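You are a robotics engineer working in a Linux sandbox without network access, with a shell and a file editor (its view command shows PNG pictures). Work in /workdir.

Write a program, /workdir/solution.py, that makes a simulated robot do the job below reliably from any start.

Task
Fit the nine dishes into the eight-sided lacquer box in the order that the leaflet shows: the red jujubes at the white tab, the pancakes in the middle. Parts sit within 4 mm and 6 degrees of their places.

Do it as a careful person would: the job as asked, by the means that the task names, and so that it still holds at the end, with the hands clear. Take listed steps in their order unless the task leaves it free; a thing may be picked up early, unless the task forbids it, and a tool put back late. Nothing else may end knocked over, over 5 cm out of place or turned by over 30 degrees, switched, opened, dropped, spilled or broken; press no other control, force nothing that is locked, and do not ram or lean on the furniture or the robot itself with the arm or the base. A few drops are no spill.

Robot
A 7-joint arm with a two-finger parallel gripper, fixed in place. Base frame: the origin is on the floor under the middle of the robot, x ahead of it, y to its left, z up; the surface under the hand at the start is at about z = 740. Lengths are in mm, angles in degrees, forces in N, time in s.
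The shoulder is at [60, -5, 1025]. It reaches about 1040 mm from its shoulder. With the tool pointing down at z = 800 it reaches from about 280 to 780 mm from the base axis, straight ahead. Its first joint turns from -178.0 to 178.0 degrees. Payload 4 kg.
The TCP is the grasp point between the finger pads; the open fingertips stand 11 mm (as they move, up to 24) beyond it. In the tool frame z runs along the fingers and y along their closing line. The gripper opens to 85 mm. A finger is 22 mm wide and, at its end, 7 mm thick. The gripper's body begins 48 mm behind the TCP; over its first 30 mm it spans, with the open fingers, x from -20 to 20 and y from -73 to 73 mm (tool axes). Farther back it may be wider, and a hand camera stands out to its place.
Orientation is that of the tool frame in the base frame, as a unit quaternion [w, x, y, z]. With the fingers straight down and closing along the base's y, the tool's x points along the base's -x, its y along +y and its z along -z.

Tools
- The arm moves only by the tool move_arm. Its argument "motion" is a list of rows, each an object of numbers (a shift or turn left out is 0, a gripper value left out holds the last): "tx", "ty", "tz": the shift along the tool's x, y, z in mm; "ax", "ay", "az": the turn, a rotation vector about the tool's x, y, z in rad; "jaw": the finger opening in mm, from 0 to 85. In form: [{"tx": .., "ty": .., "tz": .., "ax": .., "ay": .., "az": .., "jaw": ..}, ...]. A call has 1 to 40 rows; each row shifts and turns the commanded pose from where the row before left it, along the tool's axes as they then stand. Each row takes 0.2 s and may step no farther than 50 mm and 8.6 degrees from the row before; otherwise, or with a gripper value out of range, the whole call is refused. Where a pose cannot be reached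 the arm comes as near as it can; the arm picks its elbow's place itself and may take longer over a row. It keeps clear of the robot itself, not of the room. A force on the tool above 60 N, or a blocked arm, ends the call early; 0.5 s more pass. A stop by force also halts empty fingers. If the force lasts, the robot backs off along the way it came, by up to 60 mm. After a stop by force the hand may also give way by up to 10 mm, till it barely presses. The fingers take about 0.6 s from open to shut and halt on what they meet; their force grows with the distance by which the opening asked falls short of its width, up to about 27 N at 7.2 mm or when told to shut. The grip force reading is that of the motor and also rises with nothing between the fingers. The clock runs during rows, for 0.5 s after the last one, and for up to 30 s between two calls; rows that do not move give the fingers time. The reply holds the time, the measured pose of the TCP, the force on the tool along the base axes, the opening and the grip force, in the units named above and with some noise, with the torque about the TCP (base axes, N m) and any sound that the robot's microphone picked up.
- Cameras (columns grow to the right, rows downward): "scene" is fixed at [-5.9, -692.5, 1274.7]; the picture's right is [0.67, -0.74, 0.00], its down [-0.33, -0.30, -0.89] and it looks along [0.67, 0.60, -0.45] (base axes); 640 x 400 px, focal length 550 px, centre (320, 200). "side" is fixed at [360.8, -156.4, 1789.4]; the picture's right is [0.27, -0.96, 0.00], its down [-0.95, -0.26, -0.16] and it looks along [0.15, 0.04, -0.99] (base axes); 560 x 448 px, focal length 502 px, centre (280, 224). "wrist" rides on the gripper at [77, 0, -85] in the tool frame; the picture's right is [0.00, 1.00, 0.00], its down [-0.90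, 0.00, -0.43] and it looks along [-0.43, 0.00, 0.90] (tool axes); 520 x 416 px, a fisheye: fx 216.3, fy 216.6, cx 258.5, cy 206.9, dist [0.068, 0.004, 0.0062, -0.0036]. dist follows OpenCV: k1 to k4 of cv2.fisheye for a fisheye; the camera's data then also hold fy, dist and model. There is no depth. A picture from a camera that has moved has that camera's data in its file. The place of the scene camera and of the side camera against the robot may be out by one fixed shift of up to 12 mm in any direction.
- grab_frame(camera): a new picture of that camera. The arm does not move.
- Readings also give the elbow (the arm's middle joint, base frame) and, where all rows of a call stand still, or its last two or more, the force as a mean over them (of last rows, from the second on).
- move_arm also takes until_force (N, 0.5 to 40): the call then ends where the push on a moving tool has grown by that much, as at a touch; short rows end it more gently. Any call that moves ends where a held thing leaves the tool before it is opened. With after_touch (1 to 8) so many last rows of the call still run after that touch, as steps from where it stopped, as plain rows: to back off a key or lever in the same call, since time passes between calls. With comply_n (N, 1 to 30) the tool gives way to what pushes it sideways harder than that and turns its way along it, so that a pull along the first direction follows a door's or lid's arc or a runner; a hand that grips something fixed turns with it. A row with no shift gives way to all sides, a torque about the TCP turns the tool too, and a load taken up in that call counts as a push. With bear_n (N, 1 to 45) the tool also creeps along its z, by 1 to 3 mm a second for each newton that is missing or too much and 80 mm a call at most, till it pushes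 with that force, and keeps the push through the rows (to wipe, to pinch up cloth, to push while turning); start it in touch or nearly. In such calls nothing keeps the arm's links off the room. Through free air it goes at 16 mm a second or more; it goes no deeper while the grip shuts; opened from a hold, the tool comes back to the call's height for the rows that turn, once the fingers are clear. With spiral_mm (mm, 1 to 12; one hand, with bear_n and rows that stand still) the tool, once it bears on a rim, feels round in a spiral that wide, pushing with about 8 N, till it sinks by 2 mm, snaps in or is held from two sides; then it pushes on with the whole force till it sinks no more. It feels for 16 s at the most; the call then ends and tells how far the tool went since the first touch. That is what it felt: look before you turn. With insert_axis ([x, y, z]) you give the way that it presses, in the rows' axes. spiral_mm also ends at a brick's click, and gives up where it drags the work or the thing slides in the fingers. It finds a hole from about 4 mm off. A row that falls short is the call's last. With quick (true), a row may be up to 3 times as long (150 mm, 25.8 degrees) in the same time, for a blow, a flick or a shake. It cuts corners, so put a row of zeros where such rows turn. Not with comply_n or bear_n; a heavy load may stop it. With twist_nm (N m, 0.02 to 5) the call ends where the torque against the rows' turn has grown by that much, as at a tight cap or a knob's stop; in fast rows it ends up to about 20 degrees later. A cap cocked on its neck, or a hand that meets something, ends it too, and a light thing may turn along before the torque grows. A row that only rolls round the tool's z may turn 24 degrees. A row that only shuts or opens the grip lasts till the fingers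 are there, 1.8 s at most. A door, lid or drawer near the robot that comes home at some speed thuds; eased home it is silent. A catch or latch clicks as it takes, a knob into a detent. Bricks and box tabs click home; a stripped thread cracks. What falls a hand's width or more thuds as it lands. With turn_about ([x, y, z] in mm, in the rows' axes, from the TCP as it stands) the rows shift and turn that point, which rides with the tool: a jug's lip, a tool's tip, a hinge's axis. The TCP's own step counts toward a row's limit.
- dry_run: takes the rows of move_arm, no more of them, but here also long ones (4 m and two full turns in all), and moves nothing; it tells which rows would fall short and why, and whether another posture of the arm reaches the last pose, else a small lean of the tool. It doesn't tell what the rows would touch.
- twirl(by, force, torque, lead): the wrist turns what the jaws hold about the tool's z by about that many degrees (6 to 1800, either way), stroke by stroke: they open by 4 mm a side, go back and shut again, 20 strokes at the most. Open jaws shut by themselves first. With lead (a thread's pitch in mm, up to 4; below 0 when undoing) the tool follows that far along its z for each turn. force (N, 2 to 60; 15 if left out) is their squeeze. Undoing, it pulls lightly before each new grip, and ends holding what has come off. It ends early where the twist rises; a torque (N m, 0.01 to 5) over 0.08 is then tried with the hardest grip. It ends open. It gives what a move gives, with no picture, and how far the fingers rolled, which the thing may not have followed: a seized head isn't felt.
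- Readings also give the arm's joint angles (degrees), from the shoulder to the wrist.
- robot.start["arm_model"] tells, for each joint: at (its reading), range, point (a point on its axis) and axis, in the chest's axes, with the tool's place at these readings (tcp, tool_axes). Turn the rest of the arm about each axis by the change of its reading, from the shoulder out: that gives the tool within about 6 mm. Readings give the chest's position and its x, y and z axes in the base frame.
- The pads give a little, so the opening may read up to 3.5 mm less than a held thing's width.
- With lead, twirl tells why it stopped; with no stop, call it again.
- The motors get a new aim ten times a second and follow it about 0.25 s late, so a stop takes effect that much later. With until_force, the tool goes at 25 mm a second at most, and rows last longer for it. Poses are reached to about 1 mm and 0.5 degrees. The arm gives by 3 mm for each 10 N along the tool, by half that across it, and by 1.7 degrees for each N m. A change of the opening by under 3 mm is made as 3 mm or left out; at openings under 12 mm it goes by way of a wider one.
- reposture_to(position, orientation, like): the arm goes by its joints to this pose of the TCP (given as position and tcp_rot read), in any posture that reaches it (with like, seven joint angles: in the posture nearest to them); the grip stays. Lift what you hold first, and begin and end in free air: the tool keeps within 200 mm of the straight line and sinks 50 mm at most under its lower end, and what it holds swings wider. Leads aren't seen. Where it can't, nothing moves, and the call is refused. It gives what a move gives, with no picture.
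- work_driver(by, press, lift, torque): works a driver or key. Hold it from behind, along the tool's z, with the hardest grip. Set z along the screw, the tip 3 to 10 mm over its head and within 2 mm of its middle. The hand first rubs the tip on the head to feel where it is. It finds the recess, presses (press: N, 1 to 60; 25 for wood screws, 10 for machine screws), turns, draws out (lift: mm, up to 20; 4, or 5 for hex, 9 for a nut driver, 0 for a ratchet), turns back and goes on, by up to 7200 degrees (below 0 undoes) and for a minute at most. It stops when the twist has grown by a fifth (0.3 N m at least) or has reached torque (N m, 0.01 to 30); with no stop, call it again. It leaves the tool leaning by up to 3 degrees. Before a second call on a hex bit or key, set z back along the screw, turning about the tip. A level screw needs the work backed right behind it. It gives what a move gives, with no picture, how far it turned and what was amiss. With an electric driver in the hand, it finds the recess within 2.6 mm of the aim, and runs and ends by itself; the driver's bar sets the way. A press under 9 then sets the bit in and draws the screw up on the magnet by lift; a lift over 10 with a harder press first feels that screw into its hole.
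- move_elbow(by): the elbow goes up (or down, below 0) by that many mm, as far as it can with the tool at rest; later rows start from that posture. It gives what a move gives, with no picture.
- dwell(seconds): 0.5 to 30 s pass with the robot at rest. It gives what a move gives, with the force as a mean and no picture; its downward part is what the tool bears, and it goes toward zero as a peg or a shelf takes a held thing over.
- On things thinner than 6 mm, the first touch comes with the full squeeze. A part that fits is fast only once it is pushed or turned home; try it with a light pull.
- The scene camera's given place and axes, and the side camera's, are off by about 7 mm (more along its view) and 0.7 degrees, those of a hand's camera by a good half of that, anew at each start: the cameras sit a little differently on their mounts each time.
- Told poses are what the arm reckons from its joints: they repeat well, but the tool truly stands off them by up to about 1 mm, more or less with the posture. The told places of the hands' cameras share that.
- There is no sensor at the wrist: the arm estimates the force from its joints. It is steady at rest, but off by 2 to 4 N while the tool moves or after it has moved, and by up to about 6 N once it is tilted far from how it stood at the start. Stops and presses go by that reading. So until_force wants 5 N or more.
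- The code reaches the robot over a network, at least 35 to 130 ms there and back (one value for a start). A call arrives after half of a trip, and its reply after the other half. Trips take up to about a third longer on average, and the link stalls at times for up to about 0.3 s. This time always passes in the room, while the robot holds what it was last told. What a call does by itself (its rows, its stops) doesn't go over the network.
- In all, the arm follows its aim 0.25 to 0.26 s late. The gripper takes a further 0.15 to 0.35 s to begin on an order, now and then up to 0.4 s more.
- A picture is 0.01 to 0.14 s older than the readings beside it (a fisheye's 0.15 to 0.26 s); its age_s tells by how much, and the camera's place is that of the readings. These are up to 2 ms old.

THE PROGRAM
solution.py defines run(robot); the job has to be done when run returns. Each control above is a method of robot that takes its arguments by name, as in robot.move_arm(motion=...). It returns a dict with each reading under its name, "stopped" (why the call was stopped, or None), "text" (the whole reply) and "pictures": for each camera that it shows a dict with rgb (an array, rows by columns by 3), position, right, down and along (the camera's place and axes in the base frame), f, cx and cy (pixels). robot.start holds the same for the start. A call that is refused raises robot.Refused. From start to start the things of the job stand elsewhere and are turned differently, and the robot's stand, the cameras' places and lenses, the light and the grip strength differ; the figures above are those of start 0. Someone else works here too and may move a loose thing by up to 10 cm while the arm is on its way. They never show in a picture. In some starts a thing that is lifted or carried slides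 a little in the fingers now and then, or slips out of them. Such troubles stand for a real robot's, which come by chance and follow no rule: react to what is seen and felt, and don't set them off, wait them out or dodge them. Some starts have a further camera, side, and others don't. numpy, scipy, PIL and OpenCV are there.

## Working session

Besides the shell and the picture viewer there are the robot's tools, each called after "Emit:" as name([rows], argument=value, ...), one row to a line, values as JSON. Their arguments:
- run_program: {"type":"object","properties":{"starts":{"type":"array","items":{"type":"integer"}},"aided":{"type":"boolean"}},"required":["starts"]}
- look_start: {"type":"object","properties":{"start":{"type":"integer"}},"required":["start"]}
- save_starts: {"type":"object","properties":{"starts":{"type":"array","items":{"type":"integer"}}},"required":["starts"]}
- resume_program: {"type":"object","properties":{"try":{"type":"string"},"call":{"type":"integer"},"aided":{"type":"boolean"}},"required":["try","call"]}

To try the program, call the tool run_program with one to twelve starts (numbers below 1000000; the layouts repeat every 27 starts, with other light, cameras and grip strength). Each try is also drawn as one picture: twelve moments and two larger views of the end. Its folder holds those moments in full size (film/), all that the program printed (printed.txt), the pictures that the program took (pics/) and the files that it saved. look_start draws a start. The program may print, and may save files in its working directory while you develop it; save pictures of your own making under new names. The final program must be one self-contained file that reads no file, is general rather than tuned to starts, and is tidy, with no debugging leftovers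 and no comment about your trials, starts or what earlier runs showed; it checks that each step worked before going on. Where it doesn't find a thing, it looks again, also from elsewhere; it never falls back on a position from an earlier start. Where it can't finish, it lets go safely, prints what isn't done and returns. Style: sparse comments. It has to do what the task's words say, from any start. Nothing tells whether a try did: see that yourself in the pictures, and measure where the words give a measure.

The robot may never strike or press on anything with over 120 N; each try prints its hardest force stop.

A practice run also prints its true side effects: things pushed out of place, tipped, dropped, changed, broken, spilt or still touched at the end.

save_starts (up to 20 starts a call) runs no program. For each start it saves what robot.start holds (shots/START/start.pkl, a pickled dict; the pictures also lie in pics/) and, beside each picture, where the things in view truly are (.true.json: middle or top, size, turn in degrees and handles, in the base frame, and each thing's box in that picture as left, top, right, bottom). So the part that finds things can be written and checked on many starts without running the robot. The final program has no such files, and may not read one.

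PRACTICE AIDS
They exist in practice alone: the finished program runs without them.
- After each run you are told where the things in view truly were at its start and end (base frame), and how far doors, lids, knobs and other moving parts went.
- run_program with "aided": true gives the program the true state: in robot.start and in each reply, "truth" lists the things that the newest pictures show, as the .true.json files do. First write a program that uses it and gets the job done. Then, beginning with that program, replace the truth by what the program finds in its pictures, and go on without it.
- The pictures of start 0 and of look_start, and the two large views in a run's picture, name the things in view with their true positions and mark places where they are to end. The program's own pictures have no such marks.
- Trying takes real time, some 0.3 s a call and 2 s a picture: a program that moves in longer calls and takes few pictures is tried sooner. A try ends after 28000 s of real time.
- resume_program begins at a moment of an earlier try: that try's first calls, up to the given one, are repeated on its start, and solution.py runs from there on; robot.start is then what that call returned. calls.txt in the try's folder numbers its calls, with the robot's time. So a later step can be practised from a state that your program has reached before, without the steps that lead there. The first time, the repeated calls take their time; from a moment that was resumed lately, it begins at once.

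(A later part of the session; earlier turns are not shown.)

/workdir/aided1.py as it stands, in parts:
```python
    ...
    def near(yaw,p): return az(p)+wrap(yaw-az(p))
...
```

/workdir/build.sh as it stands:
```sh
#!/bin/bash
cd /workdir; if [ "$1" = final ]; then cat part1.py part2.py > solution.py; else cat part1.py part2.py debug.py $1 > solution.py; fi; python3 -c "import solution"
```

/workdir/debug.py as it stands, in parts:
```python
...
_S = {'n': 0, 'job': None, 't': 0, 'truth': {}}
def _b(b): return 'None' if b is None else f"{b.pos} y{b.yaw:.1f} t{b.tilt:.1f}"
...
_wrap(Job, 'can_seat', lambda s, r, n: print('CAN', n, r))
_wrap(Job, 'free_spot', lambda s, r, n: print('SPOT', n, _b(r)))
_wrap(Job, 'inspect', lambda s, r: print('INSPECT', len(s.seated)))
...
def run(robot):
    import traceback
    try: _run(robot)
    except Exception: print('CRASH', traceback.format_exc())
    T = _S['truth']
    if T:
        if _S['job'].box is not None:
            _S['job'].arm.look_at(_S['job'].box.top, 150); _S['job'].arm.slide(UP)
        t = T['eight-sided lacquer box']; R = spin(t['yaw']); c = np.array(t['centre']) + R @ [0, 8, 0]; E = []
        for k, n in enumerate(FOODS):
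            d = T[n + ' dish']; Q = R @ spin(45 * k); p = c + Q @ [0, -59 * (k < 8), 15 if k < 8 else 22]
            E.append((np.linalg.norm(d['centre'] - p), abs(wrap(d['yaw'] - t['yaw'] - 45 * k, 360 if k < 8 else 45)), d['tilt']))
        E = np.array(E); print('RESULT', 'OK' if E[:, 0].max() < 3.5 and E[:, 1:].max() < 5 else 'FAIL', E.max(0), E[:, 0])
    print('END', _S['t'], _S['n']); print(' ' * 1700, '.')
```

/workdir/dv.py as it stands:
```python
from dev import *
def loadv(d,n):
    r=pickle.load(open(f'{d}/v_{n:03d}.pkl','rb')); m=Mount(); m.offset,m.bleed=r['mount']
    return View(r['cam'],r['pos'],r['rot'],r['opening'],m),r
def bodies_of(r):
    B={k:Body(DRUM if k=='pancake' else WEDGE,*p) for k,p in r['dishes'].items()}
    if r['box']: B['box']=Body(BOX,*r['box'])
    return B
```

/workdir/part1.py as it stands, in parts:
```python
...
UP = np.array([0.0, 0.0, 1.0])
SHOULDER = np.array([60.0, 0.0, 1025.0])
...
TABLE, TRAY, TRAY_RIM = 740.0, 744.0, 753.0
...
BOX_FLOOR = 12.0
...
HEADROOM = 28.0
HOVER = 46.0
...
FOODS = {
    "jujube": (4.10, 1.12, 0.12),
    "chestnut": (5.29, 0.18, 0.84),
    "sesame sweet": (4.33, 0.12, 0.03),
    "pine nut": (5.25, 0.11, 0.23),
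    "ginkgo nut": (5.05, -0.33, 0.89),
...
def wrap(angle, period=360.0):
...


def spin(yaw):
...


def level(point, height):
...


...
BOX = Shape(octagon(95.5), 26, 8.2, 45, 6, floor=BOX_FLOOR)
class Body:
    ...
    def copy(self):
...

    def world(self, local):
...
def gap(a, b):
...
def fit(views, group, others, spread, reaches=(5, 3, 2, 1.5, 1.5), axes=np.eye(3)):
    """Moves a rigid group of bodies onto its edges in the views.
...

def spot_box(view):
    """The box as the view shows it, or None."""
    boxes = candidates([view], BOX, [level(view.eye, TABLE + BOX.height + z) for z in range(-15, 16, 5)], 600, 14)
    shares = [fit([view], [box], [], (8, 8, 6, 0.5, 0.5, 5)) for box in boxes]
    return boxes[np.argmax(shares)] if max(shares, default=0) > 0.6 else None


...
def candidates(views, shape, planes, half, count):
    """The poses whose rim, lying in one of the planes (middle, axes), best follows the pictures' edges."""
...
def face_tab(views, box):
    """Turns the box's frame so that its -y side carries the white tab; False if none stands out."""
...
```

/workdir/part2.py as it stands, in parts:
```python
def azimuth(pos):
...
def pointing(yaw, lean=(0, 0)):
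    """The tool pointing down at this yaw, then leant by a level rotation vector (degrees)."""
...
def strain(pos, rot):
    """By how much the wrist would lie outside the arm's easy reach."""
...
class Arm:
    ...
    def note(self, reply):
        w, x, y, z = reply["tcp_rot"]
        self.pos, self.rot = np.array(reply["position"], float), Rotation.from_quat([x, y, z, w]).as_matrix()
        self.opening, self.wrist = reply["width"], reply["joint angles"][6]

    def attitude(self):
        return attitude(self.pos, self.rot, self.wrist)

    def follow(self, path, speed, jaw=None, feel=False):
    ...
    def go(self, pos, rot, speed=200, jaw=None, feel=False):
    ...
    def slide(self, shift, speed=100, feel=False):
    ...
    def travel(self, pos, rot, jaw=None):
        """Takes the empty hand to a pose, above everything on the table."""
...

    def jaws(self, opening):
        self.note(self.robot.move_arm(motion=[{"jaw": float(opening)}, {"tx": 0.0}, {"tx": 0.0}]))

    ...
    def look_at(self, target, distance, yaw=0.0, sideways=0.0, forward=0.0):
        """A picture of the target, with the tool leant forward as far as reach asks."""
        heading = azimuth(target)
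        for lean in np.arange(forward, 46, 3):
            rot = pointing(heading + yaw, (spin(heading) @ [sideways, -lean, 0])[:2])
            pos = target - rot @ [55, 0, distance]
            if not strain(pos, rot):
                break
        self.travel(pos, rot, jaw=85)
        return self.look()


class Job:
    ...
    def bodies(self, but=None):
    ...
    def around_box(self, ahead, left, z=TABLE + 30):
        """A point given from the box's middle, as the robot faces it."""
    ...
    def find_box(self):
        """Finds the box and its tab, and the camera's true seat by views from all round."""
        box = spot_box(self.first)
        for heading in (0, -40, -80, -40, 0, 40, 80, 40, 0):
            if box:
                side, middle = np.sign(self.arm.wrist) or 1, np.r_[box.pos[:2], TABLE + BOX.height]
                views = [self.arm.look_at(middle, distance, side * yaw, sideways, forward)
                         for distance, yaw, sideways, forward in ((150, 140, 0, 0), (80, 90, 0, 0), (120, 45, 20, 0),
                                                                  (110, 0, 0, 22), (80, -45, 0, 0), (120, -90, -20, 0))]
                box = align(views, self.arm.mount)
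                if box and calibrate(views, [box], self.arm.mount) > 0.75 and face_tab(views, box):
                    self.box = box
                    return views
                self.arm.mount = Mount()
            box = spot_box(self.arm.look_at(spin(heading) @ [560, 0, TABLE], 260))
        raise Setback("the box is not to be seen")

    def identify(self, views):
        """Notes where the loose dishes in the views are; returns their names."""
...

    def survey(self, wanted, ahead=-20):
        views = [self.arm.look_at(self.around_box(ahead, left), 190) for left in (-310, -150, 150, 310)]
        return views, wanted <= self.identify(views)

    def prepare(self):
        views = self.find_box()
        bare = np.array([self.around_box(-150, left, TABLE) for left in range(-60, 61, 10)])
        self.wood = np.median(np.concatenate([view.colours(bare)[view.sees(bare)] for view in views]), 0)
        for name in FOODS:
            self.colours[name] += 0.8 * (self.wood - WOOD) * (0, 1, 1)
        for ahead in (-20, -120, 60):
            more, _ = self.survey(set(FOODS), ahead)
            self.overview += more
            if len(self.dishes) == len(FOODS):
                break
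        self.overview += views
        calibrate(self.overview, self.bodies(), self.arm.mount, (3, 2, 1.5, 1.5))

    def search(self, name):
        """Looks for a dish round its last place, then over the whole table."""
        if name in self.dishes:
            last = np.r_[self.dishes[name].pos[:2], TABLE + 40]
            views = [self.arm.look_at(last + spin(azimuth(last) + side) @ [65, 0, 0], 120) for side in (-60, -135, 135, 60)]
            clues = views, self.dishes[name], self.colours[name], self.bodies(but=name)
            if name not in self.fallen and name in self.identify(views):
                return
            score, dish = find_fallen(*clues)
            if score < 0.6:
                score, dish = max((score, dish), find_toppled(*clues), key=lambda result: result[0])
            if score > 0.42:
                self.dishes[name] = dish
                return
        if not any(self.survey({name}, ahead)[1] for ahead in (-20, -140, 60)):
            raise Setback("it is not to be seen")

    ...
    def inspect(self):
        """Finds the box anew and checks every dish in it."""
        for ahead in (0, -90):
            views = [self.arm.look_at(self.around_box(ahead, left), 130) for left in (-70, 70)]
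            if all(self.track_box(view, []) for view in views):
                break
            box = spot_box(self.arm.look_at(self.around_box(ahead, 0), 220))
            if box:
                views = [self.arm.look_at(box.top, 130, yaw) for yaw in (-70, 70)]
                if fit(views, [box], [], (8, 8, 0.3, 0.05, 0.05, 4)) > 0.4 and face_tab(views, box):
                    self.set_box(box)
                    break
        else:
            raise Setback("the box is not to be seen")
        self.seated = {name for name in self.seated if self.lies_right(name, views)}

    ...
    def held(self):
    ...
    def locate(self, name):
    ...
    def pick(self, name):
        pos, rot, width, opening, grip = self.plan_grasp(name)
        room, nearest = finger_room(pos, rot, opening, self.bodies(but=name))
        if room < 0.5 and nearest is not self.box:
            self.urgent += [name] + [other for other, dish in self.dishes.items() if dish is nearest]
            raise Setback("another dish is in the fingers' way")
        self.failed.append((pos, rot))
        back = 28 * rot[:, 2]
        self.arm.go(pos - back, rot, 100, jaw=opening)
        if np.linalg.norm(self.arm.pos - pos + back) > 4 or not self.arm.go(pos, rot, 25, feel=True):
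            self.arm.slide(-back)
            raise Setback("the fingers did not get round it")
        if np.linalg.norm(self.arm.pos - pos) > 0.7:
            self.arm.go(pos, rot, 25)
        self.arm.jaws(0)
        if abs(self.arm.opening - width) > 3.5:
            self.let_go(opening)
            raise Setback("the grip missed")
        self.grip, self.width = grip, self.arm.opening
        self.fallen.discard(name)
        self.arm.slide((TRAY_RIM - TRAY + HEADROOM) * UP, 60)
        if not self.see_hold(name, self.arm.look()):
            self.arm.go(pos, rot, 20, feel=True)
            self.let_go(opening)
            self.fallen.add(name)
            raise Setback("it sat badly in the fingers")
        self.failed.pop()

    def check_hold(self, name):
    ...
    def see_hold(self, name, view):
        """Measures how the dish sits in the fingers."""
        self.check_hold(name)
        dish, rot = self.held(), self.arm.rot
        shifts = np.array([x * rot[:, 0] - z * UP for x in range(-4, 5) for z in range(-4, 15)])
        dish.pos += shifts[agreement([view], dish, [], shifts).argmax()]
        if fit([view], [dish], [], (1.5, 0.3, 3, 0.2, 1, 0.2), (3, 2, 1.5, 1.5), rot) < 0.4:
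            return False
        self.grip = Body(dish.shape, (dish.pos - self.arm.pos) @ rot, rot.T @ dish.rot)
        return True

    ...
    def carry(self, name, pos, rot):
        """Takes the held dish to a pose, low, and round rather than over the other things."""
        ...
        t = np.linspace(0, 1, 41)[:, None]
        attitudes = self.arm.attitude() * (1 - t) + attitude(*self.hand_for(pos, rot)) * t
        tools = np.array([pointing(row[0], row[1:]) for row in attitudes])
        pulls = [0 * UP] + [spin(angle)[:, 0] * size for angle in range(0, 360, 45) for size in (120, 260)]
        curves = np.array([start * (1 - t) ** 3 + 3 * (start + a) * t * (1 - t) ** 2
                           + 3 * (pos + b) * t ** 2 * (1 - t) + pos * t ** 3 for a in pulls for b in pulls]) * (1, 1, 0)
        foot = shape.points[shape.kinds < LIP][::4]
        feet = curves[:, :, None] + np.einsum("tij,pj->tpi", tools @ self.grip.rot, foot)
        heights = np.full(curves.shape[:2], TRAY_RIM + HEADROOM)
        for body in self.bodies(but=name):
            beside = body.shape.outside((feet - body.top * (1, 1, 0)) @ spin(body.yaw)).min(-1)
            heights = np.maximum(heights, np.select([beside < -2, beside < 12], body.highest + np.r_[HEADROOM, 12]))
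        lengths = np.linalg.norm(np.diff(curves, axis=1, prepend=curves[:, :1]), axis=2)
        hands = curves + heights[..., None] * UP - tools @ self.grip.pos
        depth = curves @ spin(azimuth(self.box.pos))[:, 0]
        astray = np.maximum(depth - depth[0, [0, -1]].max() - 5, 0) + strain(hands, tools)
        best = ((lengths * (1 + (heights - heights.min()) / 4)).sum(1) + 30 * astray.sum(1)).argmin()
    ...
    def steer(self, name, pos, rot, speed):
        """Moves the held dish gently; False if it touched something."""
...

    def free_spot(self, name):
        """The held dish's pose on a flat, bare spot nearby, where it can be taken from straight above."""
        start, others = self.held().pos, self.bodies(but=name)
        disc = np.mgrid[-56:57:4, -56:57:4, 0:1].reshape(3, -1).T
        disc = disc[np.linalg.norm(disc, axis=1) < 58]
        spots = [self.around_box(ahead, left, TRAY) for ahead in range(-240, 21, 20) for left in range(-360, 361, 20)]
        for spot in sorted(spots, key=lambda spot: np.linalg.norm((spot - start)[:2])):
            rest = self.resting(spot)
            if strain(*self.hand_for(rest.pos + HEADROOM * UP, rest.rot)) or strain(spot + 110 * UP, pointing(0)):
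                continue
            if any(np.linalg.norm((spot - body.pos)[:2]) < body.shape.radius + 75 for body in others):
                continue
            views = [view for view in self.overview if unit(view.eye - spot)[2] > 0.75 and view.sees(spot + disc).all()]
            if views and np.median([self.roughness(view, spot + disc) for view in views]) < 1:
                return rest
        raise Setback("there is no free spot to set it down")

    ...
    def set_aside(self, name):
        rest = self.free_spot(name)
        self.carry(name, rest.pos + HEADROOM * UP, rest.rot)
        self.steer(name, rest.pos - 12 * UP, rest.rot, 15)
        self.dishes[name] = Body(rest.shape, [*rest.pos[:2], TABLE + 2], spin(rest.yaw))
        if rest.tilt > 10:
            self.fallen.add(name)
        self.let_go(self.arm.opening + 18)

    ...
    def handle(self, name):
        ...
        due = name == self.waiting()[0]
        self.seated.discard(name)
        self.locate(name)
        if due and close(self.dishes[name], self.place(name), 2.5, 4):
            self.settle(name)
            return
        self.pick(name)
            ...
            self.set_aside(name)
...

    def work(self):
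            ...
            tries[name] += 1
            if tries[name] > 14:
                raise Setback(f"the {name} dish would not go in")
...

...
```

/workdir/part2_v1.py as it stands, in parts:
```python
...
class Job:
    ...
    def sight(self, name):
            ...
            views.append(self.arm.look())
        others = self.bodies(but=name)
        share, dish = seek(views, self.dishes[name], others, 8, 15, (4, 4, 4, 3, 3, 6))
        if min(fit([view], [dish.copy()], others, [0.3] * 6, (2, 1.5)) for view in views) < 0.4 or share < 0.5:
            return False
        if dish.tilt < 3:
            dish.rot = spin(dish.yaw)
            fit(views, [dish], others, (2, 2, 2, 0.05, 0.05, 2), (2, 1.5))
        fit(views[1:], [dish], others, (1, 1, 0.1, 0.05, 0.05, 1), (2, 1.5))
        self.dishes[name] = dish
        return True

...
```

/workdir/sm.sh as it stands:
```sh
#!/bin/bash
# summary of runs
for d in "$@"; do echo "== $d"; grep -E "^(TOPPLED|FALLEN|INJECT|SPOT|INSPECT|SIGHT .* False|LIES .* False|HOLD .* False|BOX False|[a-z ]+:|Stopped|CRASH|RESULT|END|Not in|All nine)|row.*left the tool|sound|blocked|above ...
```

```bash
cd /workdir; python3 - <<'E'
s=open('part2.py').read()
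def rep(a,b):
    global s
    assert s.count(a)==1,(a,s.count(a))
    s=s.replace(a,b)
rep('''        self.opening, self.wrist = reply["width"], reply["joint angles"][6]

    def attitude(self):
        return attitude(self.pos, self.rot, self.wrist)
''','''        self.opening, self.joints = reply["width"], reply["joint angles"]

    def attitude(self):
        return attitude(self.pos, self.rot, self.joints[6])

    def at(self, pos, rot):
        return np.linalg.norm(self.pos - pos) < 5 and abs(self.rot - rot).max() < 0.06
''')
rep('''    def jaws(self, opening):
''','''    def straighten(self):
        """Brings the elbow back over the hand if it has strayed, so that the wrist keeps its range."""
        if abs(self.joints[2]) > 50 or self.joints[5] < 0:
            heading = azimuth(self.pos)
            pos, rot = SHOULDER + spin(heading) @ [390, 0, 0], pointing(heading)
            self.travel(pos, rot)
            x, y, z, w = Rotation.from_matrix(rot).as_quat().tolist()
            self.note(self.robot.reposture_to(position=pos.tolist(), orientation=[w, x, y, z],
                                              like=[float(heading), 15, 0, 95, 0, 70, 0]))

    def jaws(self, opening):
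''')
rep('''        """A picture of the target, with the tool leant forward as far as reach asks."""
        heading = azimuth(target)
        for lean in np.arange(forward, 46, 3):
            rot = pointing(heading + yaw, (spin(heading) @ [sideways, -lean, 0])[:2])
            pos = target - rot @ [55, 0, distance]
            if not strain(pos, rot):
                break
        self.travel(pos, rot, jaw=85)
''','''        """A picture of the target, with the tool leant as near to the wish as its reach allows."""
        heading, poses = azimuth(target), []
        for lean in range(-15, 46, 3):
            rot = pointing(heading + yaw, (spin(heading) @ [sideways, -lean, 0])[:2])
            pos = target - rot @ [55, 0, distance]
            pos[2] = max(pos[2], TABLE + 100)
            poses.append((100 * strain(pos, rot) + abs(lean - forward), pos, rot))
        self.travel(*min(poses, key=lambda pose: pose[0])[1:], jaw=85)
''')
rep('''                side, middle = np.sign(self.arm.wrist) or 1, np.r_''','''                self.arm.straighten()
                side, middle = np.sign(self.arm.joints[6]) or 1, np.r_''')
rep("(110, 0, 0, 22)","(110, 0, 0, 21)")
rep('''        if np.linalg.norm(self.arm.pos - pos + back) > 4 or not self.arm.go(pos, rot, 25, feel=True):''','''        if not (self.arm.at(pos - back, rot) and self.arm.go(pos, rot, 25, feel=True)):''')
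rep('''        self.check_hold(name)
        if not arrived:
''','''        self.check_hold(name)
        if not (arrived and self.arm.at(path[-1, :3], tools[-1])):
''')
rep('''        self.seated.discard(name)
        self.locate(name)
''','''        self.seated.discard(name)
        self.arm.straighten()
        self.locate(name)
''')
rep("if tries[name] > 14:","if tries[name] > (15 if self.grip else 13):")
open('part2.py','w').write(s)
E
cat > t13.py <<'E'
import glob,sys,time,pickle,numpy as np
from dv import *
for d in sorted(glob.glob('runs/01[56]_*'))[::2]:
    n=len(glob.glob(d+'/v_*.pkl')); out=[]
    for k in (n,n-1,n-2,n-3,n-4,n-8,n-9):
        v,r=loadv(d,k); B=bodies_of(r)
        boxes = candidates([v], BOX, [level(v.eye, TABLE + BOX.height + z) for z in range(-15, 16, 5)], 600, 14)
        sh=[fit([v], [box], [], (8, 8, 6, 0.5, 0.5, 5)) for box in boxes]
        good=[s for s,b in zip(sh,boxes) if gap(b,B['box'])<3]; bad=[s for s,b in zip(sh,boxes) if gap(b,B['box'])>8]
        b=B['box'].copy(); t=face_tab([v],b)
        out.append(f"{len(r['seated'])}:{max(good,default=0):.2f}/{max(bad,default=0):.2f} {'-T'[int(t)]}{wrap(b.yaw-B['box'].yaw):.0f}")
    print(d[5:],*out,sep=' | ')
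E
python3 t13.py; grep -A14 -h "SIGHT .* False" runs/01[0156]_*/printed.txt runs/00[67]*/printed.txt | grep -E "SIGHT .* False|IDENT|^      [a-z]" | cut -c1-90 | head -40
```

```text
015_start1 | 9:0.68/0.25 T0 | 9:0.53/0.31 T0 | 9:0.48/0.40 T0 | 9:0.60/0.22 -45 | 8:0.46/0.30 -0 | 8:0.54/0.67 T135 | 7:0.47/0.39 -0
015_start15 | 9:0.63/0.23 T0 | 9:0.53/0.22 T0 | 9:0.47/0.26 T0 | 9:0.59/0.28 T0 | 8:0.61/0.24 -0 | 8:0.49/0.39 T0 | 7:0.45/0.40 -45
015_start3 | 9:0.65/0.27 T0 | 9:0.57/0.47 T0 | 9:0.51/0.49 T0 | 9:0.60/0.24 -45 | 8:0.47/0.37 -0 | 8:0.51/0.73 T0 | 7:0.50/0.48 -0
015_start6 | 9:0.64/0.24 T0 | 9:0.48/0.43 T0 | 9:0.50/0.21 T0 | 9:0.52/0.22 -45 | 8:0.39/0.19 -0 | 8:0.45/0.35 T0 | 7:0.41/0.53 T0
016_start17 | 0:0.94/0.20 -135 | 0:0.82/0.30 -45 | 0:0.77/0.35 -45 | 0:0.76/0.35 -45 | 0:0.82/0.36 -45 | 0:0.87/0.31 -45 | 0:0.87/0.23 -45
016_start19 | 9:0.67/0.29 T0 | 9:0.51/0.39 T0 | 9:0.45/0.50 T0 | 9:0.57/0.22 -45 | 8:0.51/0.35 -0 | 8:0.50/0.43 T0 | 7:0.51/0.32 -0
016_start25 | 9:0.63/0.22 T0 | 9:0.46/0.21 T0 | 9:0.36/0.24 T0 | 9:0.55/0.23 -0 | 8:0.41/0.21 -0 | 8:0.52/0.68 T135 | 7:0.50/0.35 -0
016_start47 | 9:0.66/0.25 T0 | 9:0.50/0.22 T0 | 9:0.48/0.46 T0 | 9:0.53/0.25 -45 | 8:0.49/0.25 -0 | 8:0.56/0.47 T0 | 7:0.55/0.37 -45
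SIGHT sesame sweet False [469.9 174.4 766.2] y-8.8 t0.3
IDENT [26, 27] 
      sesame sweet [491.3 159.1 744.4] y11.6 t0.2 [4.3, 0.07, 0.05] 
      pine nut [ 533.1 -148.5  743.4] y68.3 t0.1 [5.16, 0.1, 0.26] 
      rice puff [494.1 309.2 743.7] y91.2 t0.3 [4.75, 0.46, -0.14]
SIGHT ginkgo nut False [671.9 368.1 742.8] y-71.7 t0.5
IDENT [40, 41] 
      ginkgo nut [628.  336.1 744.2] y-59.2 t0.0 [5.01, -0.37, 0.96] 
      rice puff [493.8 309.9 743.7] y91.6 t0.6 [4.75, 0.46, -0.14]
SIGHT jujube False [ 654.7 -129.5  743.5] y-166.6 t0.5
IDENT [13, 14] 
      jujube [ 665.4 -205.3  743.7] y-166.2 t0.2 [4.23, 1.0, 0.01] 
      pine nut [ 494.9 -138.7  744.7] y73.4 t0.3 [5.32, 0.04, 0.15] 
      persimmon [ 505.5 -308.4  745.1] y-96.2 t0.5 [5.01, 0.51, 0.68] 
SIGHT jujube False [540.4  56.9 773.5] y-92.0 t0.0
IDENT [23, 24] 
      jujube [557.   55.8 750. ] y-92.6 t0.6 [4.23, 1.0, 0.01] 
      sesame sweet [532.3 245.7 744. ] y-10.5 t0.6 [4.42, 0.02, -0.06] 
SIGHT jujube False [557.   55.8 750. ] y-92.6 t0.6
SIGHT jujube False [557.   55.8 750. ] y-92.6 t0.6
IDENT [31, 32] 
      jujube [557.   56.1 746.9] y-89.7 t0.5 [4.23, 1.0, 0.01] 
SIGHT jujube False [557.   56.1 746.9] y-89.7 t0.5
SIGHT jujube False [557.   56.1 746.9] y-89.7 t0.5
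IDENT [39, 40] 
      jujube [557.   55.8 748.7] y-90.1 t0.9 [4.23, 1.0, 0.01] 
      sesame sweet [532.3 245.6 744.4] y-10.6 t0.6 [4.42, 0.02, -0.06] 
SIGHT jujube False [557.   55.8 748.7] y-90.1 t0.9
SIGHT jujube False [557.   55.8 748.7] y-90.1 t0.9
IDENT [47, 48] 
      jujube [557.4  55.1 747.3] y-90.7 t0.6 [4.23, 1.0, 0.01] 
SIGHT jujube False [557.4  55.1 747.3] y-90.7 t0.6
SIGHT jujube False [557.4  55.1 747.3] y-90.7 t0.6
IDENT [55, 56] 
      jujube [557.2  56.2 748.2] y-90.8 t0.5 [4.23, 1.0, 0.01] 
      chestnut [667.4 246.  744.7] y-124.6 t0.4 [5.41, 0.11, 0.8] 
SIGHT jujube False [557.2  56.2 748.2] y-90.8 t0.5
SIGHT jujube False [557.2  56.2 748.2] y-90.8 t0.5
IDENT [63, 64] 
      jujube [557.2  55.6 748.4] y-90.8 t0.6 [4.23, 1.0, 0.01] 
```

```bash
cd /workdir; python3 - <<'E'
s=open('part2.py').read()
def rep(a,b):
    global s
    assert s.count(a)==1,(a,s.count(a))
    s=s.replace(a,b)
rep("heights = np.full(curves.shape[:2], TRAY_RIM + HEADROOM)","heights = np.full(curves.shape[:2], np.clip(start[2], TRAY_RIM + HEADROOM, TABLE + BOX_FLOOR + HOVER))")
rep('''        for spot in sorted(spots, key=lambda spot: np.linalg.norm((spot - start)[:2])):
''','''        spots.sort(key=lambda spot: np.linalg.norm(spot - start) - 2 * min(np.linalg.norm(spot - self.box.pos), 260))
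        for spot in spots:
''')
rep("box = spot_box(self.arm.look_at(self.around_box(ahead, 0), 220))","box = spot_box(self.arm.look_at(self.around_box(ahead, 0), 220), 0.45)")
rep("(8, 8, 0.3, 0.05, 0.05, 4)) > 0.4 and","(8, 8, 0.3, 0.05, 0.05, 4)) > 0.35 and")
rep('''        views = [self.arm.look_at(self.around_box(ahead, left), 190) for left in (-310, -150, 150, 310)]
        return views, wanted <= self.identify(views)
''','''        return [self.arm.look_at(self.around_box(ahead, left), 190) for left in (-310, -150, 150, 310)]
''')
rep("def survey(self, wanted, ahead=-20):","def survey(self, ahead):")
rep('''            more, _ = self.survey(set(FOODS), ahead)
            self.overview += more
''','''            self.overview += self.survey(ahead)
            self.identify(self.overview[-4:])
''')
rep("if not any(self.survey({name}, ahead)[1] for ahead in (-20, -140, 60)):","if not any(name in self.identify(self.survey(ahead)) for ahead in (-20, -140, 60)):")
open('part2.py','w').write(s)
s=open('part1.py').read()
rep("def spot_box(view):","def spot_box(view, least=0.6):")
rep("max(shares, default=0) > 0.6 else","max(shares, default=0) > least else")
open('part1.py','w').write(s)
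E
cat > shove.py <<'E'

_h0 = Job.handle
def _shove(job, d, turn):
    a = job.arm; b = job.box
    # pinch the box's wall at the last slot, drag it, and come back
    p = b.world(spin(45 * 7) @ [0, -91.4, 0]); yaw = b.yaw + 45 * 7; yaw = wrap(yaw - azimuth(p), 180) + azimuth(p)
    a.travel(np.r_[p[:2], 850], pointing(yaw), jaw=30); a.go(np.r_[p[:2], 756 + 24], pointing(yaw), 60); a.jaws(0)
    q = b.pos + d + spin(turn) @ (p - b.pos)
    a.go(np.r_[q[:2], 781], pointing(yaw + turn), 40); a.jaws(30); a.slide(80 * UP); print('INJECT shove', d, turn)
def _handle(self, name):
    if name in ('sesame sweet', 'walnut') and not _S.get(name):
        _S[name] = 1
        _shove(self, spin(azimuth(self.box.pos)) @ ([-85, 5, 0] if name != 'walnut' else [70, -10, 0]), 25 if name != 'walnut' else -20)
    _h0(self, name)
Job.handle = _handle
E
./build.sh shove.py
```

```text
(no output)
```

Emit:
run_program(starts=[17,4], aided=true)

```text
start 17: the program ran to its end; ended at 902 s after 582 calls; force stops 0; side effects: none; picture: runs/018_start17/film.png
truly, at the start (base frame, mm): eight-sided lacquer box middle [569.0, 56.0, 753.0], turned -98.0 degrees; jujube dish middle [650.0, -138.0, 760.0], turned -159.0 degrees; chestnut dish middle [668.0, 247.0, 760.0], turned -125.0 degrees; sesame sweet dish middle [532.0, 247.0, 760.0], turned -10.0 degrees; pine nut dish middle [493.0, -167.0, 760.0], turned 81.0 degrees; ginkgo nut dish middle [700.0, 371.0, 760.0], turned -145.0 degrees; persimmon dish middle [524.0, -334.0, 760.0], turned -89.0 degrees; walnut dish middle [686.0, -235.0, 760.0], turned 18.0 degrees; rice puff dish middle [532.0, 363.0, 760.0], turned 80.0 degrees; pancake dish middle [587.0, -236.0, 767.0], turned -69.0 degrees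; cream feast tray middle [600.0, 305.0, 746.0], turned -90.0 degrees
truly, at the end (base frame, mm): eight-sided lacquer box middle [524.0, -48.0, 753.0], turned -55.0 degrees; jujube dish middle [482.0, -78.0, 768.0], turned -54.0 degrees; chestnut dish middle [519.0, -101.0, 768.0], turned -8.0 degrees; sesame sweet dish middle [563.0, -93.0, 768.0], turned 37.0 degrees; pine nut dish middle [589.0, -54.0, 768.0], turned 80.0 degrees; ginkgo nut dish middle [579.0, -10.0, 768.0], turned 125.0 degrees; persimmon dish middle [541.0, 15.0, 768.0], turned 170.0 degrees; walnut dish middle [497.0, 5.0, 768.0], turned -145.0 degrees; rice puff dish middle [472.0, -33.0, 768.0], turned -100.0 degrees; pancake dish middle [531.0, -43.0, 775.0], turned -54.0 degrees; grey feast tray middle [618.0, -306.0, 746.0], turned -75.0 degrees; platter leaflet middle [865.0, 56.0, 873.0], turned -90.0 degrees; cream feast tray middle [600.0, 305.0, 746.0], turned -90.0 degrees
S sesame sweet True
     fit 0.78 [531.1 -42.9 752.3] y-54.6 t0.0
     seek 0.79 d [-0.   0.4  0.3] 0.6 tilt 0.0
     col [5.46, 0.01, 0.03]
LIES pancake True
     fit 0.93 [471.9 -33.1 752.2] y-99.5 t0.0
     seek 0.95 d [ 0.1 -0.1  0.2] 0.5 tilt 0.0
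     col [4.93, 0.44, -0.15]
LIES rice puff True
INSPECT 9
   mv t900 [482.1  23.6 920.    3.    0.2  -0.1] err[ 0.1 -0.1  0.5 -0.   0.1  0. ] F[ 0.2 -1.   0.4] w85.3 j[  9 102   4]  
All nine dishes are in the box.
   mv t901 [476.  -38.1 916.   -5.2   0.   -0. ] err[ 0.2 -0.1 -0.3  0.2  0.   0.1] F[0.7 1.3 0.6] w85.3 j[ 12 104   6]  
   look 167
   mv t902 [476.2 -38.2 916.7  -5.    0.    0.1] err[0.2 0.2 0.3 0.  0.  0. ] F[ 0.6 -0.5  1. ] w85.3 j[ 12 103   6]  
RESULT OK [1.9 2.  0. ] [0.8 1.4 1.9 0.5 0.4 0.4 0.3 0.5 0.6]
END 902.4 167
                                                                                                                                                                                                                                                                                                                                                                                                                                                                                                                                                                                                                                                                                                                                                                                                                                                                                                                                                                                                                                                                                                                                                                                                                                                                                                                                                                                                                                                                                                                                                                                                                                                                                                                                                                     .

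start 4: the program ran to its end; ended at 779 s after 455 calls; force stops 0; side effects: none; picture: runs/018_start4/film.png
truly, at the start (base frame, mm): eight-sided lacquer box middle [518.0, -441.0, 753.0], turned -143.0 degrees; jujube dish middle [390.0, -604.0, 760.0], turned 155.0 degrees; chestnut dish middle [682.0, -333.0, 760.0], turned -170.0 degrees; sesame sweet dish middle [586.0, -237.0, 760.0], turned -55.0 degrees; pine nut dish middle [258.0, -512.0, 760.0], turned 35.0 degrees; ginkgo nut dish middle [768.0, -280.0, 760.0], turned -38.0 degrees; persimmon dish middle [161.0, -652.0, 760.0], turned -135.0 degrees; walnut dish middle [329.0, -709.0, 760.0], turned -127.0 degrees; rice puff dish middle [668.0, -155.0, 760.0], turned 35.0 degrees; pancake dish middle [275.0, -628.0, 767.0], turned -115.0 degrees; cream feast tray middle [675.0, -244.0, 746.0], turned -135.0 degrees
truly, at the end (base frame, mm): eight-sided lacquer box middle [473.0, -602.0, 753.0], turned -71.0 degrees; jujube dish middle [427.0, -621.0, 768.0], turned -71.0 degrees; chestnut dish middle [457.0, -653.0, 768.0], turned -26.0 degrees; sesame sweet dish middle [501.0, -656.0, 768.0], turned 19.0 degrees; pine nut dish middle [534.0, -626.0, 768.0], turned 64.0 degrees; ginkgo nut dish middle [537.0, -581.0, 768.0], turned 110.0 degrees; persimmon dish middle [507.0, -546.0, 768.0], turned 154.0 degrees; walnut dish middle [462.0, -544.0, 768.0], turned -160.0 degrees; rice puff dish middle [428.0, -574.0, 768.0], turned -115.0 degrees; pancake dish middle [328.0, -415.0, 763.0], turned -71.0 degrees; platter leaflet middle [712.0, -629.0, 873.0], turned -129.0 degrees; grey feast tray middle [235.0, -704.0, 746.0], turned -136.0 degrees; cream feast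 tray middle [675.0, -244.0, 746.0], turned -135.0 degrees; carrier lid middle [248.0, -660.0, 552.0], turned -135.0 degrees
 [0.1 0.3 0. ] -0.2 tilt 0.0
     col [4.88, 0.57, 0.58]
LIES persimmon True
     fit 0.73 [ 427.8 -573.6  752.2] y-115.6 t0.0
     seek 0.75 d [-0.3  0.4  0.2] 0.8 tilt 0.0
     col [5.01, 0.45, -0.17]
LIES rice puff True
INSPECT 8
Stopped: the pancake dish would not go in
   mv t776 [ 502.5 -518.2  920.   -49.7   -0.1    0.2] err[ 0.4 -0.4  0.3  0.   0.   0. ] F[ 1.5 -1.  -1.9] w85.2 j[21 30  5]  
Not in the box: pancake
   mv t777 [ 449.3 -554.6  916.   -54.9    0.    -0. ] err[-0.5  0.1  0.4 -0.1  0.3 -0. ] F[ 0.3 -1.  -2.2] w85.2 j[21 32  6]  
   look 126
   mv t778 [ 448.8 -554.5  917.4  -55.     0.3   -0. ] err[ 0.1  0.2 -0.1  0.   0.   0. ] F[ 0.6 -0.7 -2.9] w85.2 j[21 32  6]  
RESULT FAIL [239.6   1.    0. ] [  3.3   2.4   1.5   0.8   1.    0.7   0.8   0.7 239.6]
END 778.5 126
                                                                                                                                                                                                                                                                                                                                                                                                                                                                                                                                                                                                                                                                                                                                                                                                                                                                                                                                                                                                                                                                                                                                                                                                                                                                                                                                                                                                                                                                                                                                      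                                                                                                                                                                                                                               .
```

```bash
cd /workdir; N=48 W=130 ./sm.sh runs/018_*
```

```text
== runs/018_start17
jujube: the grip missed
SIGHT jujube False [ 650.2 -137.2  743.9] y-159.5 t0.0
INJECT shove [-85.   -4.1   0. ] 25
BOX False [576.7  55.6 740. ] y-97.0 t0.0
sesame sweet: the box is not where it was
SPOT sesame sweet [388.5 -65.3 744. ] y-7.0 t0.0
BOX False [576.7  55.6 740. ] y-97.0 t0.0
LIES chestnut False
LIES jujube False
INSPECT 0
jujube: the fingers did not get round it
SIGHT sesame sweet False [388.5 -65.3 742. ] y-7.0 t0.0
FALLEN sesame sweet 52 6 s 0.00 [388.5 -65.3 758. ] y-7 t0 true ([353.0, -57.0, 762.0], 62.0, 90)
TOPPLED sesame sweet 52 10 s 0.76 [352.2 -56.3 762. ] y-5 t91 true ([353.0, -57.0, 762.0], 62.0, 90)
SPOT sesame sweet [337.4 147.8 760.1] y130.1 t38.1
FALLEN sesame sweet 59 7 s 0.94 [337.2 152.9 756.5] y129 t1 true ([337.0, 153.0, 756.0], 129.0, 0)
SPOT sesame sweet [339.8 167.7 744. ] y129.0 t0.0
   mv t369 [339.8 167.4 814.4 129.4  -1.5   1.6] err[-0.4 -0.4 -0.3  0.2  0.1 -0.1] F[ 0.9 -0.9  0.4] w43.2 j[  2 125 100]  stoppe
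sesame sweet: it slipped out
FALLEN sesame sweet 69 7 s 0.95 [335.4 158.9 756.5] y120 t0 true ([336.0, 158.0, 756.0], 120.0, 0)
   mv t408 [ 531.   -99.3  836.4 -141.9   -0.3    0.5] err[ 3.7 63.  -2.6 14.4 -0.4  0.6] F[0.  0.3 0.5] w1.1 j[ 64  98 -81]  stop
sesame sweet: it slipped out
FALLEN sesame sweet 76 7 s 0.82 [537.9  35.5 781.9] y70 t1 true ([538.0, 35.0, 782.0], 70.0, 0)
   mv t442 [532.3 -98.3 838.8  38.2  -0.2   0.2] err[ 2.4 42.4  0.  11.6  0.1  0.4] F[ 1.9 -1.3  1.1] w0.4 j[-13  96  47]  stopped
sesame sweet: it slipped out
FALLEN sesame sweet 83 7 s 0.72 [524.8   4.5 773.5] y70 t18 true ([524.0, 4.0, 773.0], 72.0, 18)
   mv t533 [540.8 -14.8 836.1 -51.2  -4.3  -3.5] err[15.5 26.2 -3.3 15.8  1.4  0.2] F[ 0.2 -2.2  0.2] w0.4 j[ 14  98 -31]  stopped
ginkgo nut: it slipped out
FALLEN ginkgo nut 100 7 s 0.80 [569.2  68.7 756.8] y156 t2 true ([569.0, 68.0, 756.0], 156.0, 0)
HOLD ginkgo nut False [ 0.2 -0.3 41. ] -4.6 at [541.6 -15.5 798.2] y128.7 t0.1
SIGHT persimmon False [ 525.  -334.6  744.6] y-89.2 t0.4
INJECT shove [ 68.4 -18.1   0. ] -20
SIGHT walnut False [ 704.3 -274.9  744.4] y21.0 t0.3
BOX False [496.  -51.2 740. ] y-52.1 t0.0
walnut: the box is not where it was
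SPOT walnut [382.6 183.6 744. ] y-142.3 t0.0
BOX False [496.  -51.2 740. ] y-52.1 t0.0
LIES ginkgo nut False
LIES pine nut False
LIES persimmon False
INSPECT 3
INSPECT 9
All nine dishes are in the box.
RESULT OK [1.9 2.  0. ] [0.8 1.4 1.9 0.5 0.4 0.4 0.3 0.5 0.6]
END 902.4 167
== runs/018_start4
INJECT shove [-57.6  62.7   0. ] 25
BOX False [ 521.4 -446.9  740. ] y-142.7 t0.0
sesame sweet: the box is not where it was
SPOT sesame sweet [ 279.5 -351.8  744. ] y-52.4 t0.0
BOX False [ 521.4 -446.9  740. ] y-142.7 t0.0
INSPECT 2
SIGHT pine nut False [ 257.9 -512.1  743.9] y34.8 t1.2
SPOT ginkgo nut [ 459.9 -285.7  744. ] y-37.6 t0.0
INJECT shove [ 32.5 -62.8   0. ] -20
SIGHT walnut False [ 320.2 -694.1  744.3] y8.5 t0.0
walnut: another dish is in the fingers' way
SPOT pancake [  48.2 -603.5  744. ] y11.1 t0.0
SPOT walnut [ 106.4 -512.9  744. ] y-136.6 t0.0
BOX False [ 445.8 -541.   740. ] y-52.1 t0.0
walnut: the box is not where it was
SPOT walnut [ 387.9 -287.6  744. ] y-142.2 t0.0
BOX False [ 445.8 -541.   740. ] y-52.1 t0.0
INSPECT 6
pancake: the arm was stopped on its way
SPOT pancake [ 326.6 -414.9  744. ] y62.9 t0.0
INSPECT 8
pancake: the arm was stopped on its way
SPOT pancake [ 327.  -414.5  744. ] y64.1 t0.0
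INSPECT 8
pancake: the arm was stopped on its way
SPOT pancake [ 326.6 -414.7  744. ] y63.8 t0.0
INSPECT 8
pancake: the arm was stopped on its way
SPOT pancake [ 326.7 -415.   744. ] y64.0 t0.0
INSPECT 8
pancake: the arm was stopped on its way
SPOT pancake [ 326.8 -414.8  744. ] y64.1 t0.0
INSPECT 8
pancake: the arm was stopped on its way
SPOT pancake [ 326.9 -414.9  744. ] y64.2 t0.0
INSPECT 8
Stopped: the pancake dish would not go in
Not in the box: pancake
RESULT FAIL [239.6   1.    0. ] [  3.3   2.4   1.5   0.8   1.    0.7   0.8   0.7 239.6]
END 778.5 126
```

View /workdir/runs/018_start4/film.png

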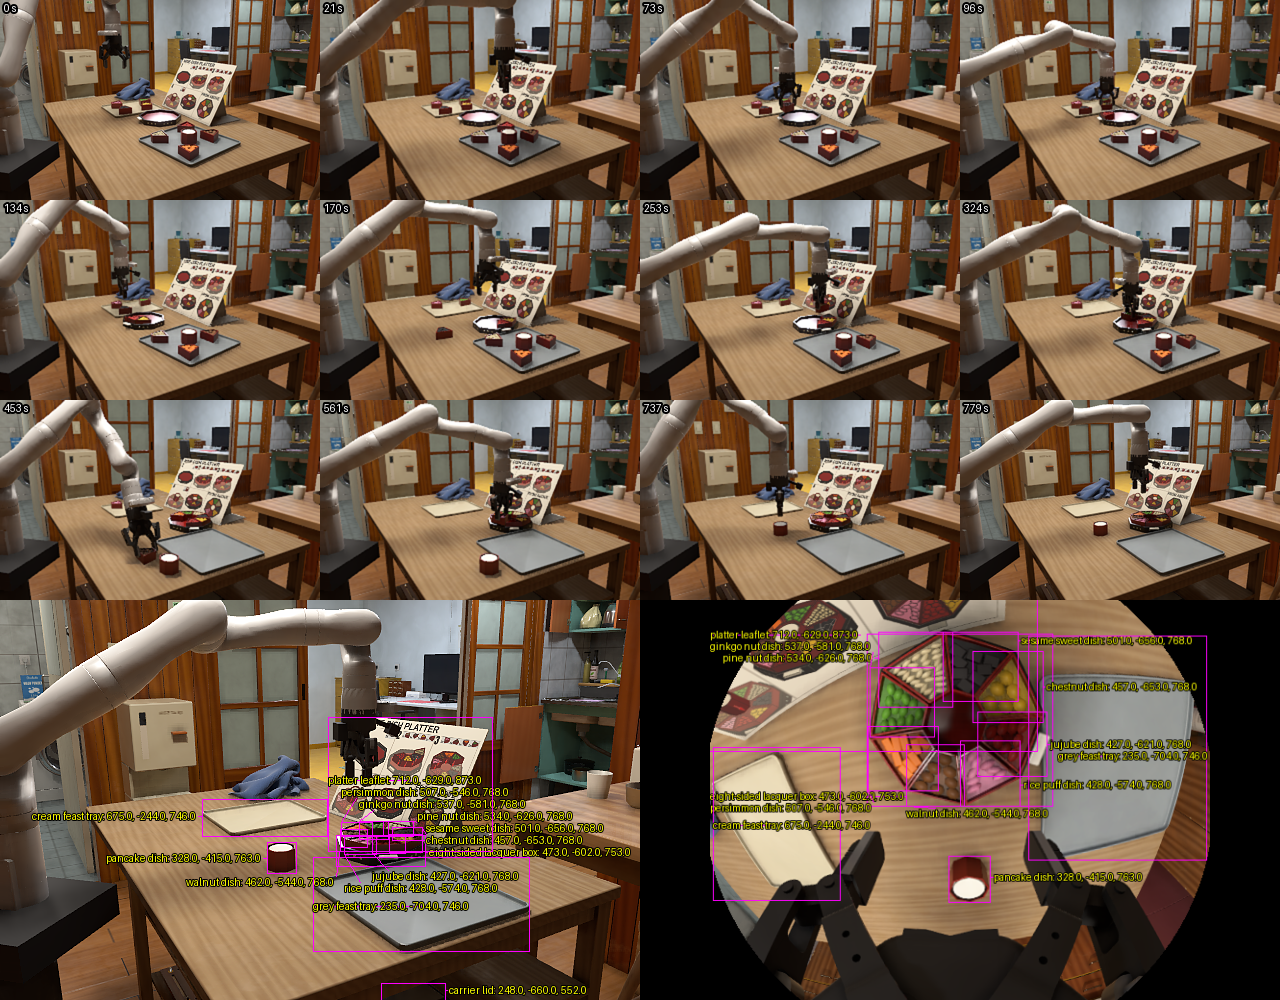

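```bash
cd /workdir; grep -B9 -m1 "pancake: the arm was stopped" runs/018_start4/printed.txt | cut -c1-180; echo; grep -A22 -m1 "SPOT sesame" runs/018_start17/printed.txt | grep -v "^     fit"| cut -c1-180;  grep -B3 -m3 "^LIES .* False" runs/018_start17/printed.txt | cut -c1-150; grep -c reposture runs/018_*/calls.txt
```

```text
   mv t580 [  49.  -603.4  793.5  -79.5   -0.    -0. ] err[ 0.   0.5 -1.   0.1 -0.   0.2] F[ 1.  -0.4 -1. ] w76.8 j[10 70 18] feel 
   mv t581 [  49.  -603.4  793.5  -79.5   -0.    -0. ] err[ 0.  -0.4  0.5  0.1 -0.   0.2] F[ 0.7 -1.5 -2.2] w76.8 j[10 69 18]  
   jaws 0 58.8 39.7
   mv t585 [  48.6 -603.9  831.2  -79.4    0.    -0.3] err[ 0.8  0.3 -0.3  0.   0.   0. ] F[-0.5 -0.9 -2.7] w58.8 j[11 68 18]  
   look 98
     fit 0.99 [  48.9 -603.   777.2] y10.6 t0.3
HOLD pancake True [-0.8  0.7 53.7] 0.2 at [  48.9 -603.   777.2] y10.6 t0.3
CAN pancake True
   mv t590 [ 481.5 -599.6  859.9  -25.9    0.    -0.3] err[-9.6  7.7  1.7 -1.2 -0.  -0.2] F[-1.1 -0.7 -2.4] w58.8 j[ 2  4 28]  
pancake: the arm was stopped on its way

SPOT sesame sweet [388.5 -65.3 744. ] y-7.0 t0.0
   mv t167 [388.8 -65.2 834.6  -7.   -0.1  -1.3] err[ 0.6 -0.4  0.6  0.1  0.   0.3] F[ 1.8 -1.9  0.1] w56.2 j[ 37 126  34]  
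   mv t168 [388.8 -65.2 769.4  -7.   -0.1  -1.3] err[ 0.2 -0.1 52.   0.1  0.   0.3] F[-0.4 -1.7  4. ] w56.2 j[ 35 127  36] feel stopped in row 6: the force on the tool changed by a
   jaws 74 74.2 0.1
   mv t172 [388.1 -65.2 871.4  -6.9  -0.1  -1. ] err[-0.1 -0.7 -0.1  0.   0.1 -0.2] F[ 0.2 -0.9 -0.7] w74.2 j[ 41 124  28]  
   mv t173 [529.2 -12.6 900.   -1.5   0.   -0. ] err[-0.5  0.6  0.2  0.  -0.  -0.1] F[-0.5 -3.3  0.8] w85.3 j[38 96 21]  
   look 33
   mv t175 [515.8 112.  900.   13.8   0.   -0. ] err[ 0.4 -0.3 -0.4 -0.1 -0.1  0.1] F[ 0.4 -0.1  0.2] w85.3 j[34 95 19]  
   look 34
BOX False [576.7  55.6 740. ] y-97.0 t0.0
   mv t177 [522.   49.7 990.    6.1   0.   -0. ] err[ 0.3 -0.5  0.2  0.2  0.   0. ] F[ 1.1 -0.9  2. ] w85.3 j[38 88 16]  
   look 35
     fit 0.40 [ 488.1 -112.2  752.1] y-5.9 t0.0
     seek 0.57 d [4.  3.2 0.3] -3.8 tilt 0.0
     col [5.03, 0.24, 1.05]
LIES chestnut False
     fit 0.41 [448.5 -89.8 751.8] y-52.8 t0.0
     seek 0.58 d [4.6 1.5 0.2] -2.9 tilt 0.0
     col [4.12, 1.06, 0.1]
LIES jujube False
--
     fit 0.42 [578.   -8.2 751.8] y126.3 t0.0
     seek 0.59 d [4.3 1.6 0.1] 5.1 tilt 0.0
     col [4.78, -0.33, 0.91]
LIES ginkgo nut False
runs/018_start17/calls.txt:1
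runs/018_start4/calls.txt:1
```

```bash
cd /workdir; python3 - <<'E'
s=open('part2.py').read()
def rep(a,b):
    global s
    assert s.count(a)==1,(a,s.count(a))
    s=s.replace(a,b)
rep('''    def at(self, pos, rot):
        return np.linalg.norm(self.pos - pos) < 5 and abs(self.rot - rot).max() < 0.06
''','''    def near(self, pos, rot, within):
        return max(np.linalg.norm(self.pos - pos), 80 * abs(self.rot - rot).max()) < within
''')
rep("self.arm.at(pos - back, rot)","self.arm.near(pos - back, rot, 5)")
rep("self.arm.at(path[-1, :3], tools[-1])","self.arm.near(path[-1, :3], tools[-1], 20)")
rep('''    def free_spot(self, name):
        """The held dish's pose on a flat, bare spot nearby, where it can be taken from straight above."""
        start, others = self.held().pos, self.bodies(but=name)
''','''    def free_spot(self, others):
        """The held dish's pose on a flat, bare spot nearby, where it can be taken from straight above."""
        start = self.held().pos
''')
rep('''        rest = self.free_spot(name)
        self.carry(name, rest.pos + HEADROOM * UP, rest.rot)
        self.steer(name, rest.pos - 12 * UP, rest.rot, 15)
''','''        others = self.bodies(but=name)
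        while True:
            rest = self.free_spot(others)
            self.carry(name, rest.pos + HEADROOM * UP, rest.rot)
            self.steer(name, rest.pos - 12 * UP, rest.rot, 15)
            if self.held().lowest < TRAY + 14:
                break
            others.append(rest)
            self.arm.slide(HEADROOM * UP, 60)
''')
open('part2.py','w').write(s)
s=open('debug.py').read()
rep("lambda s, r, n: print('SPOT', n, _b(r))","lambda s, r, n: print('SPOT', _b(r))")
rep("print('END', _S['t'], _S['n']); print(' ' * 1700, '.')","print('END', _S['t'], _S['n']); print(' ' * 1930, '.')")
open('debug.py','w').write(s)
E
./build.sh inject.py
```

```text
(no output)
```

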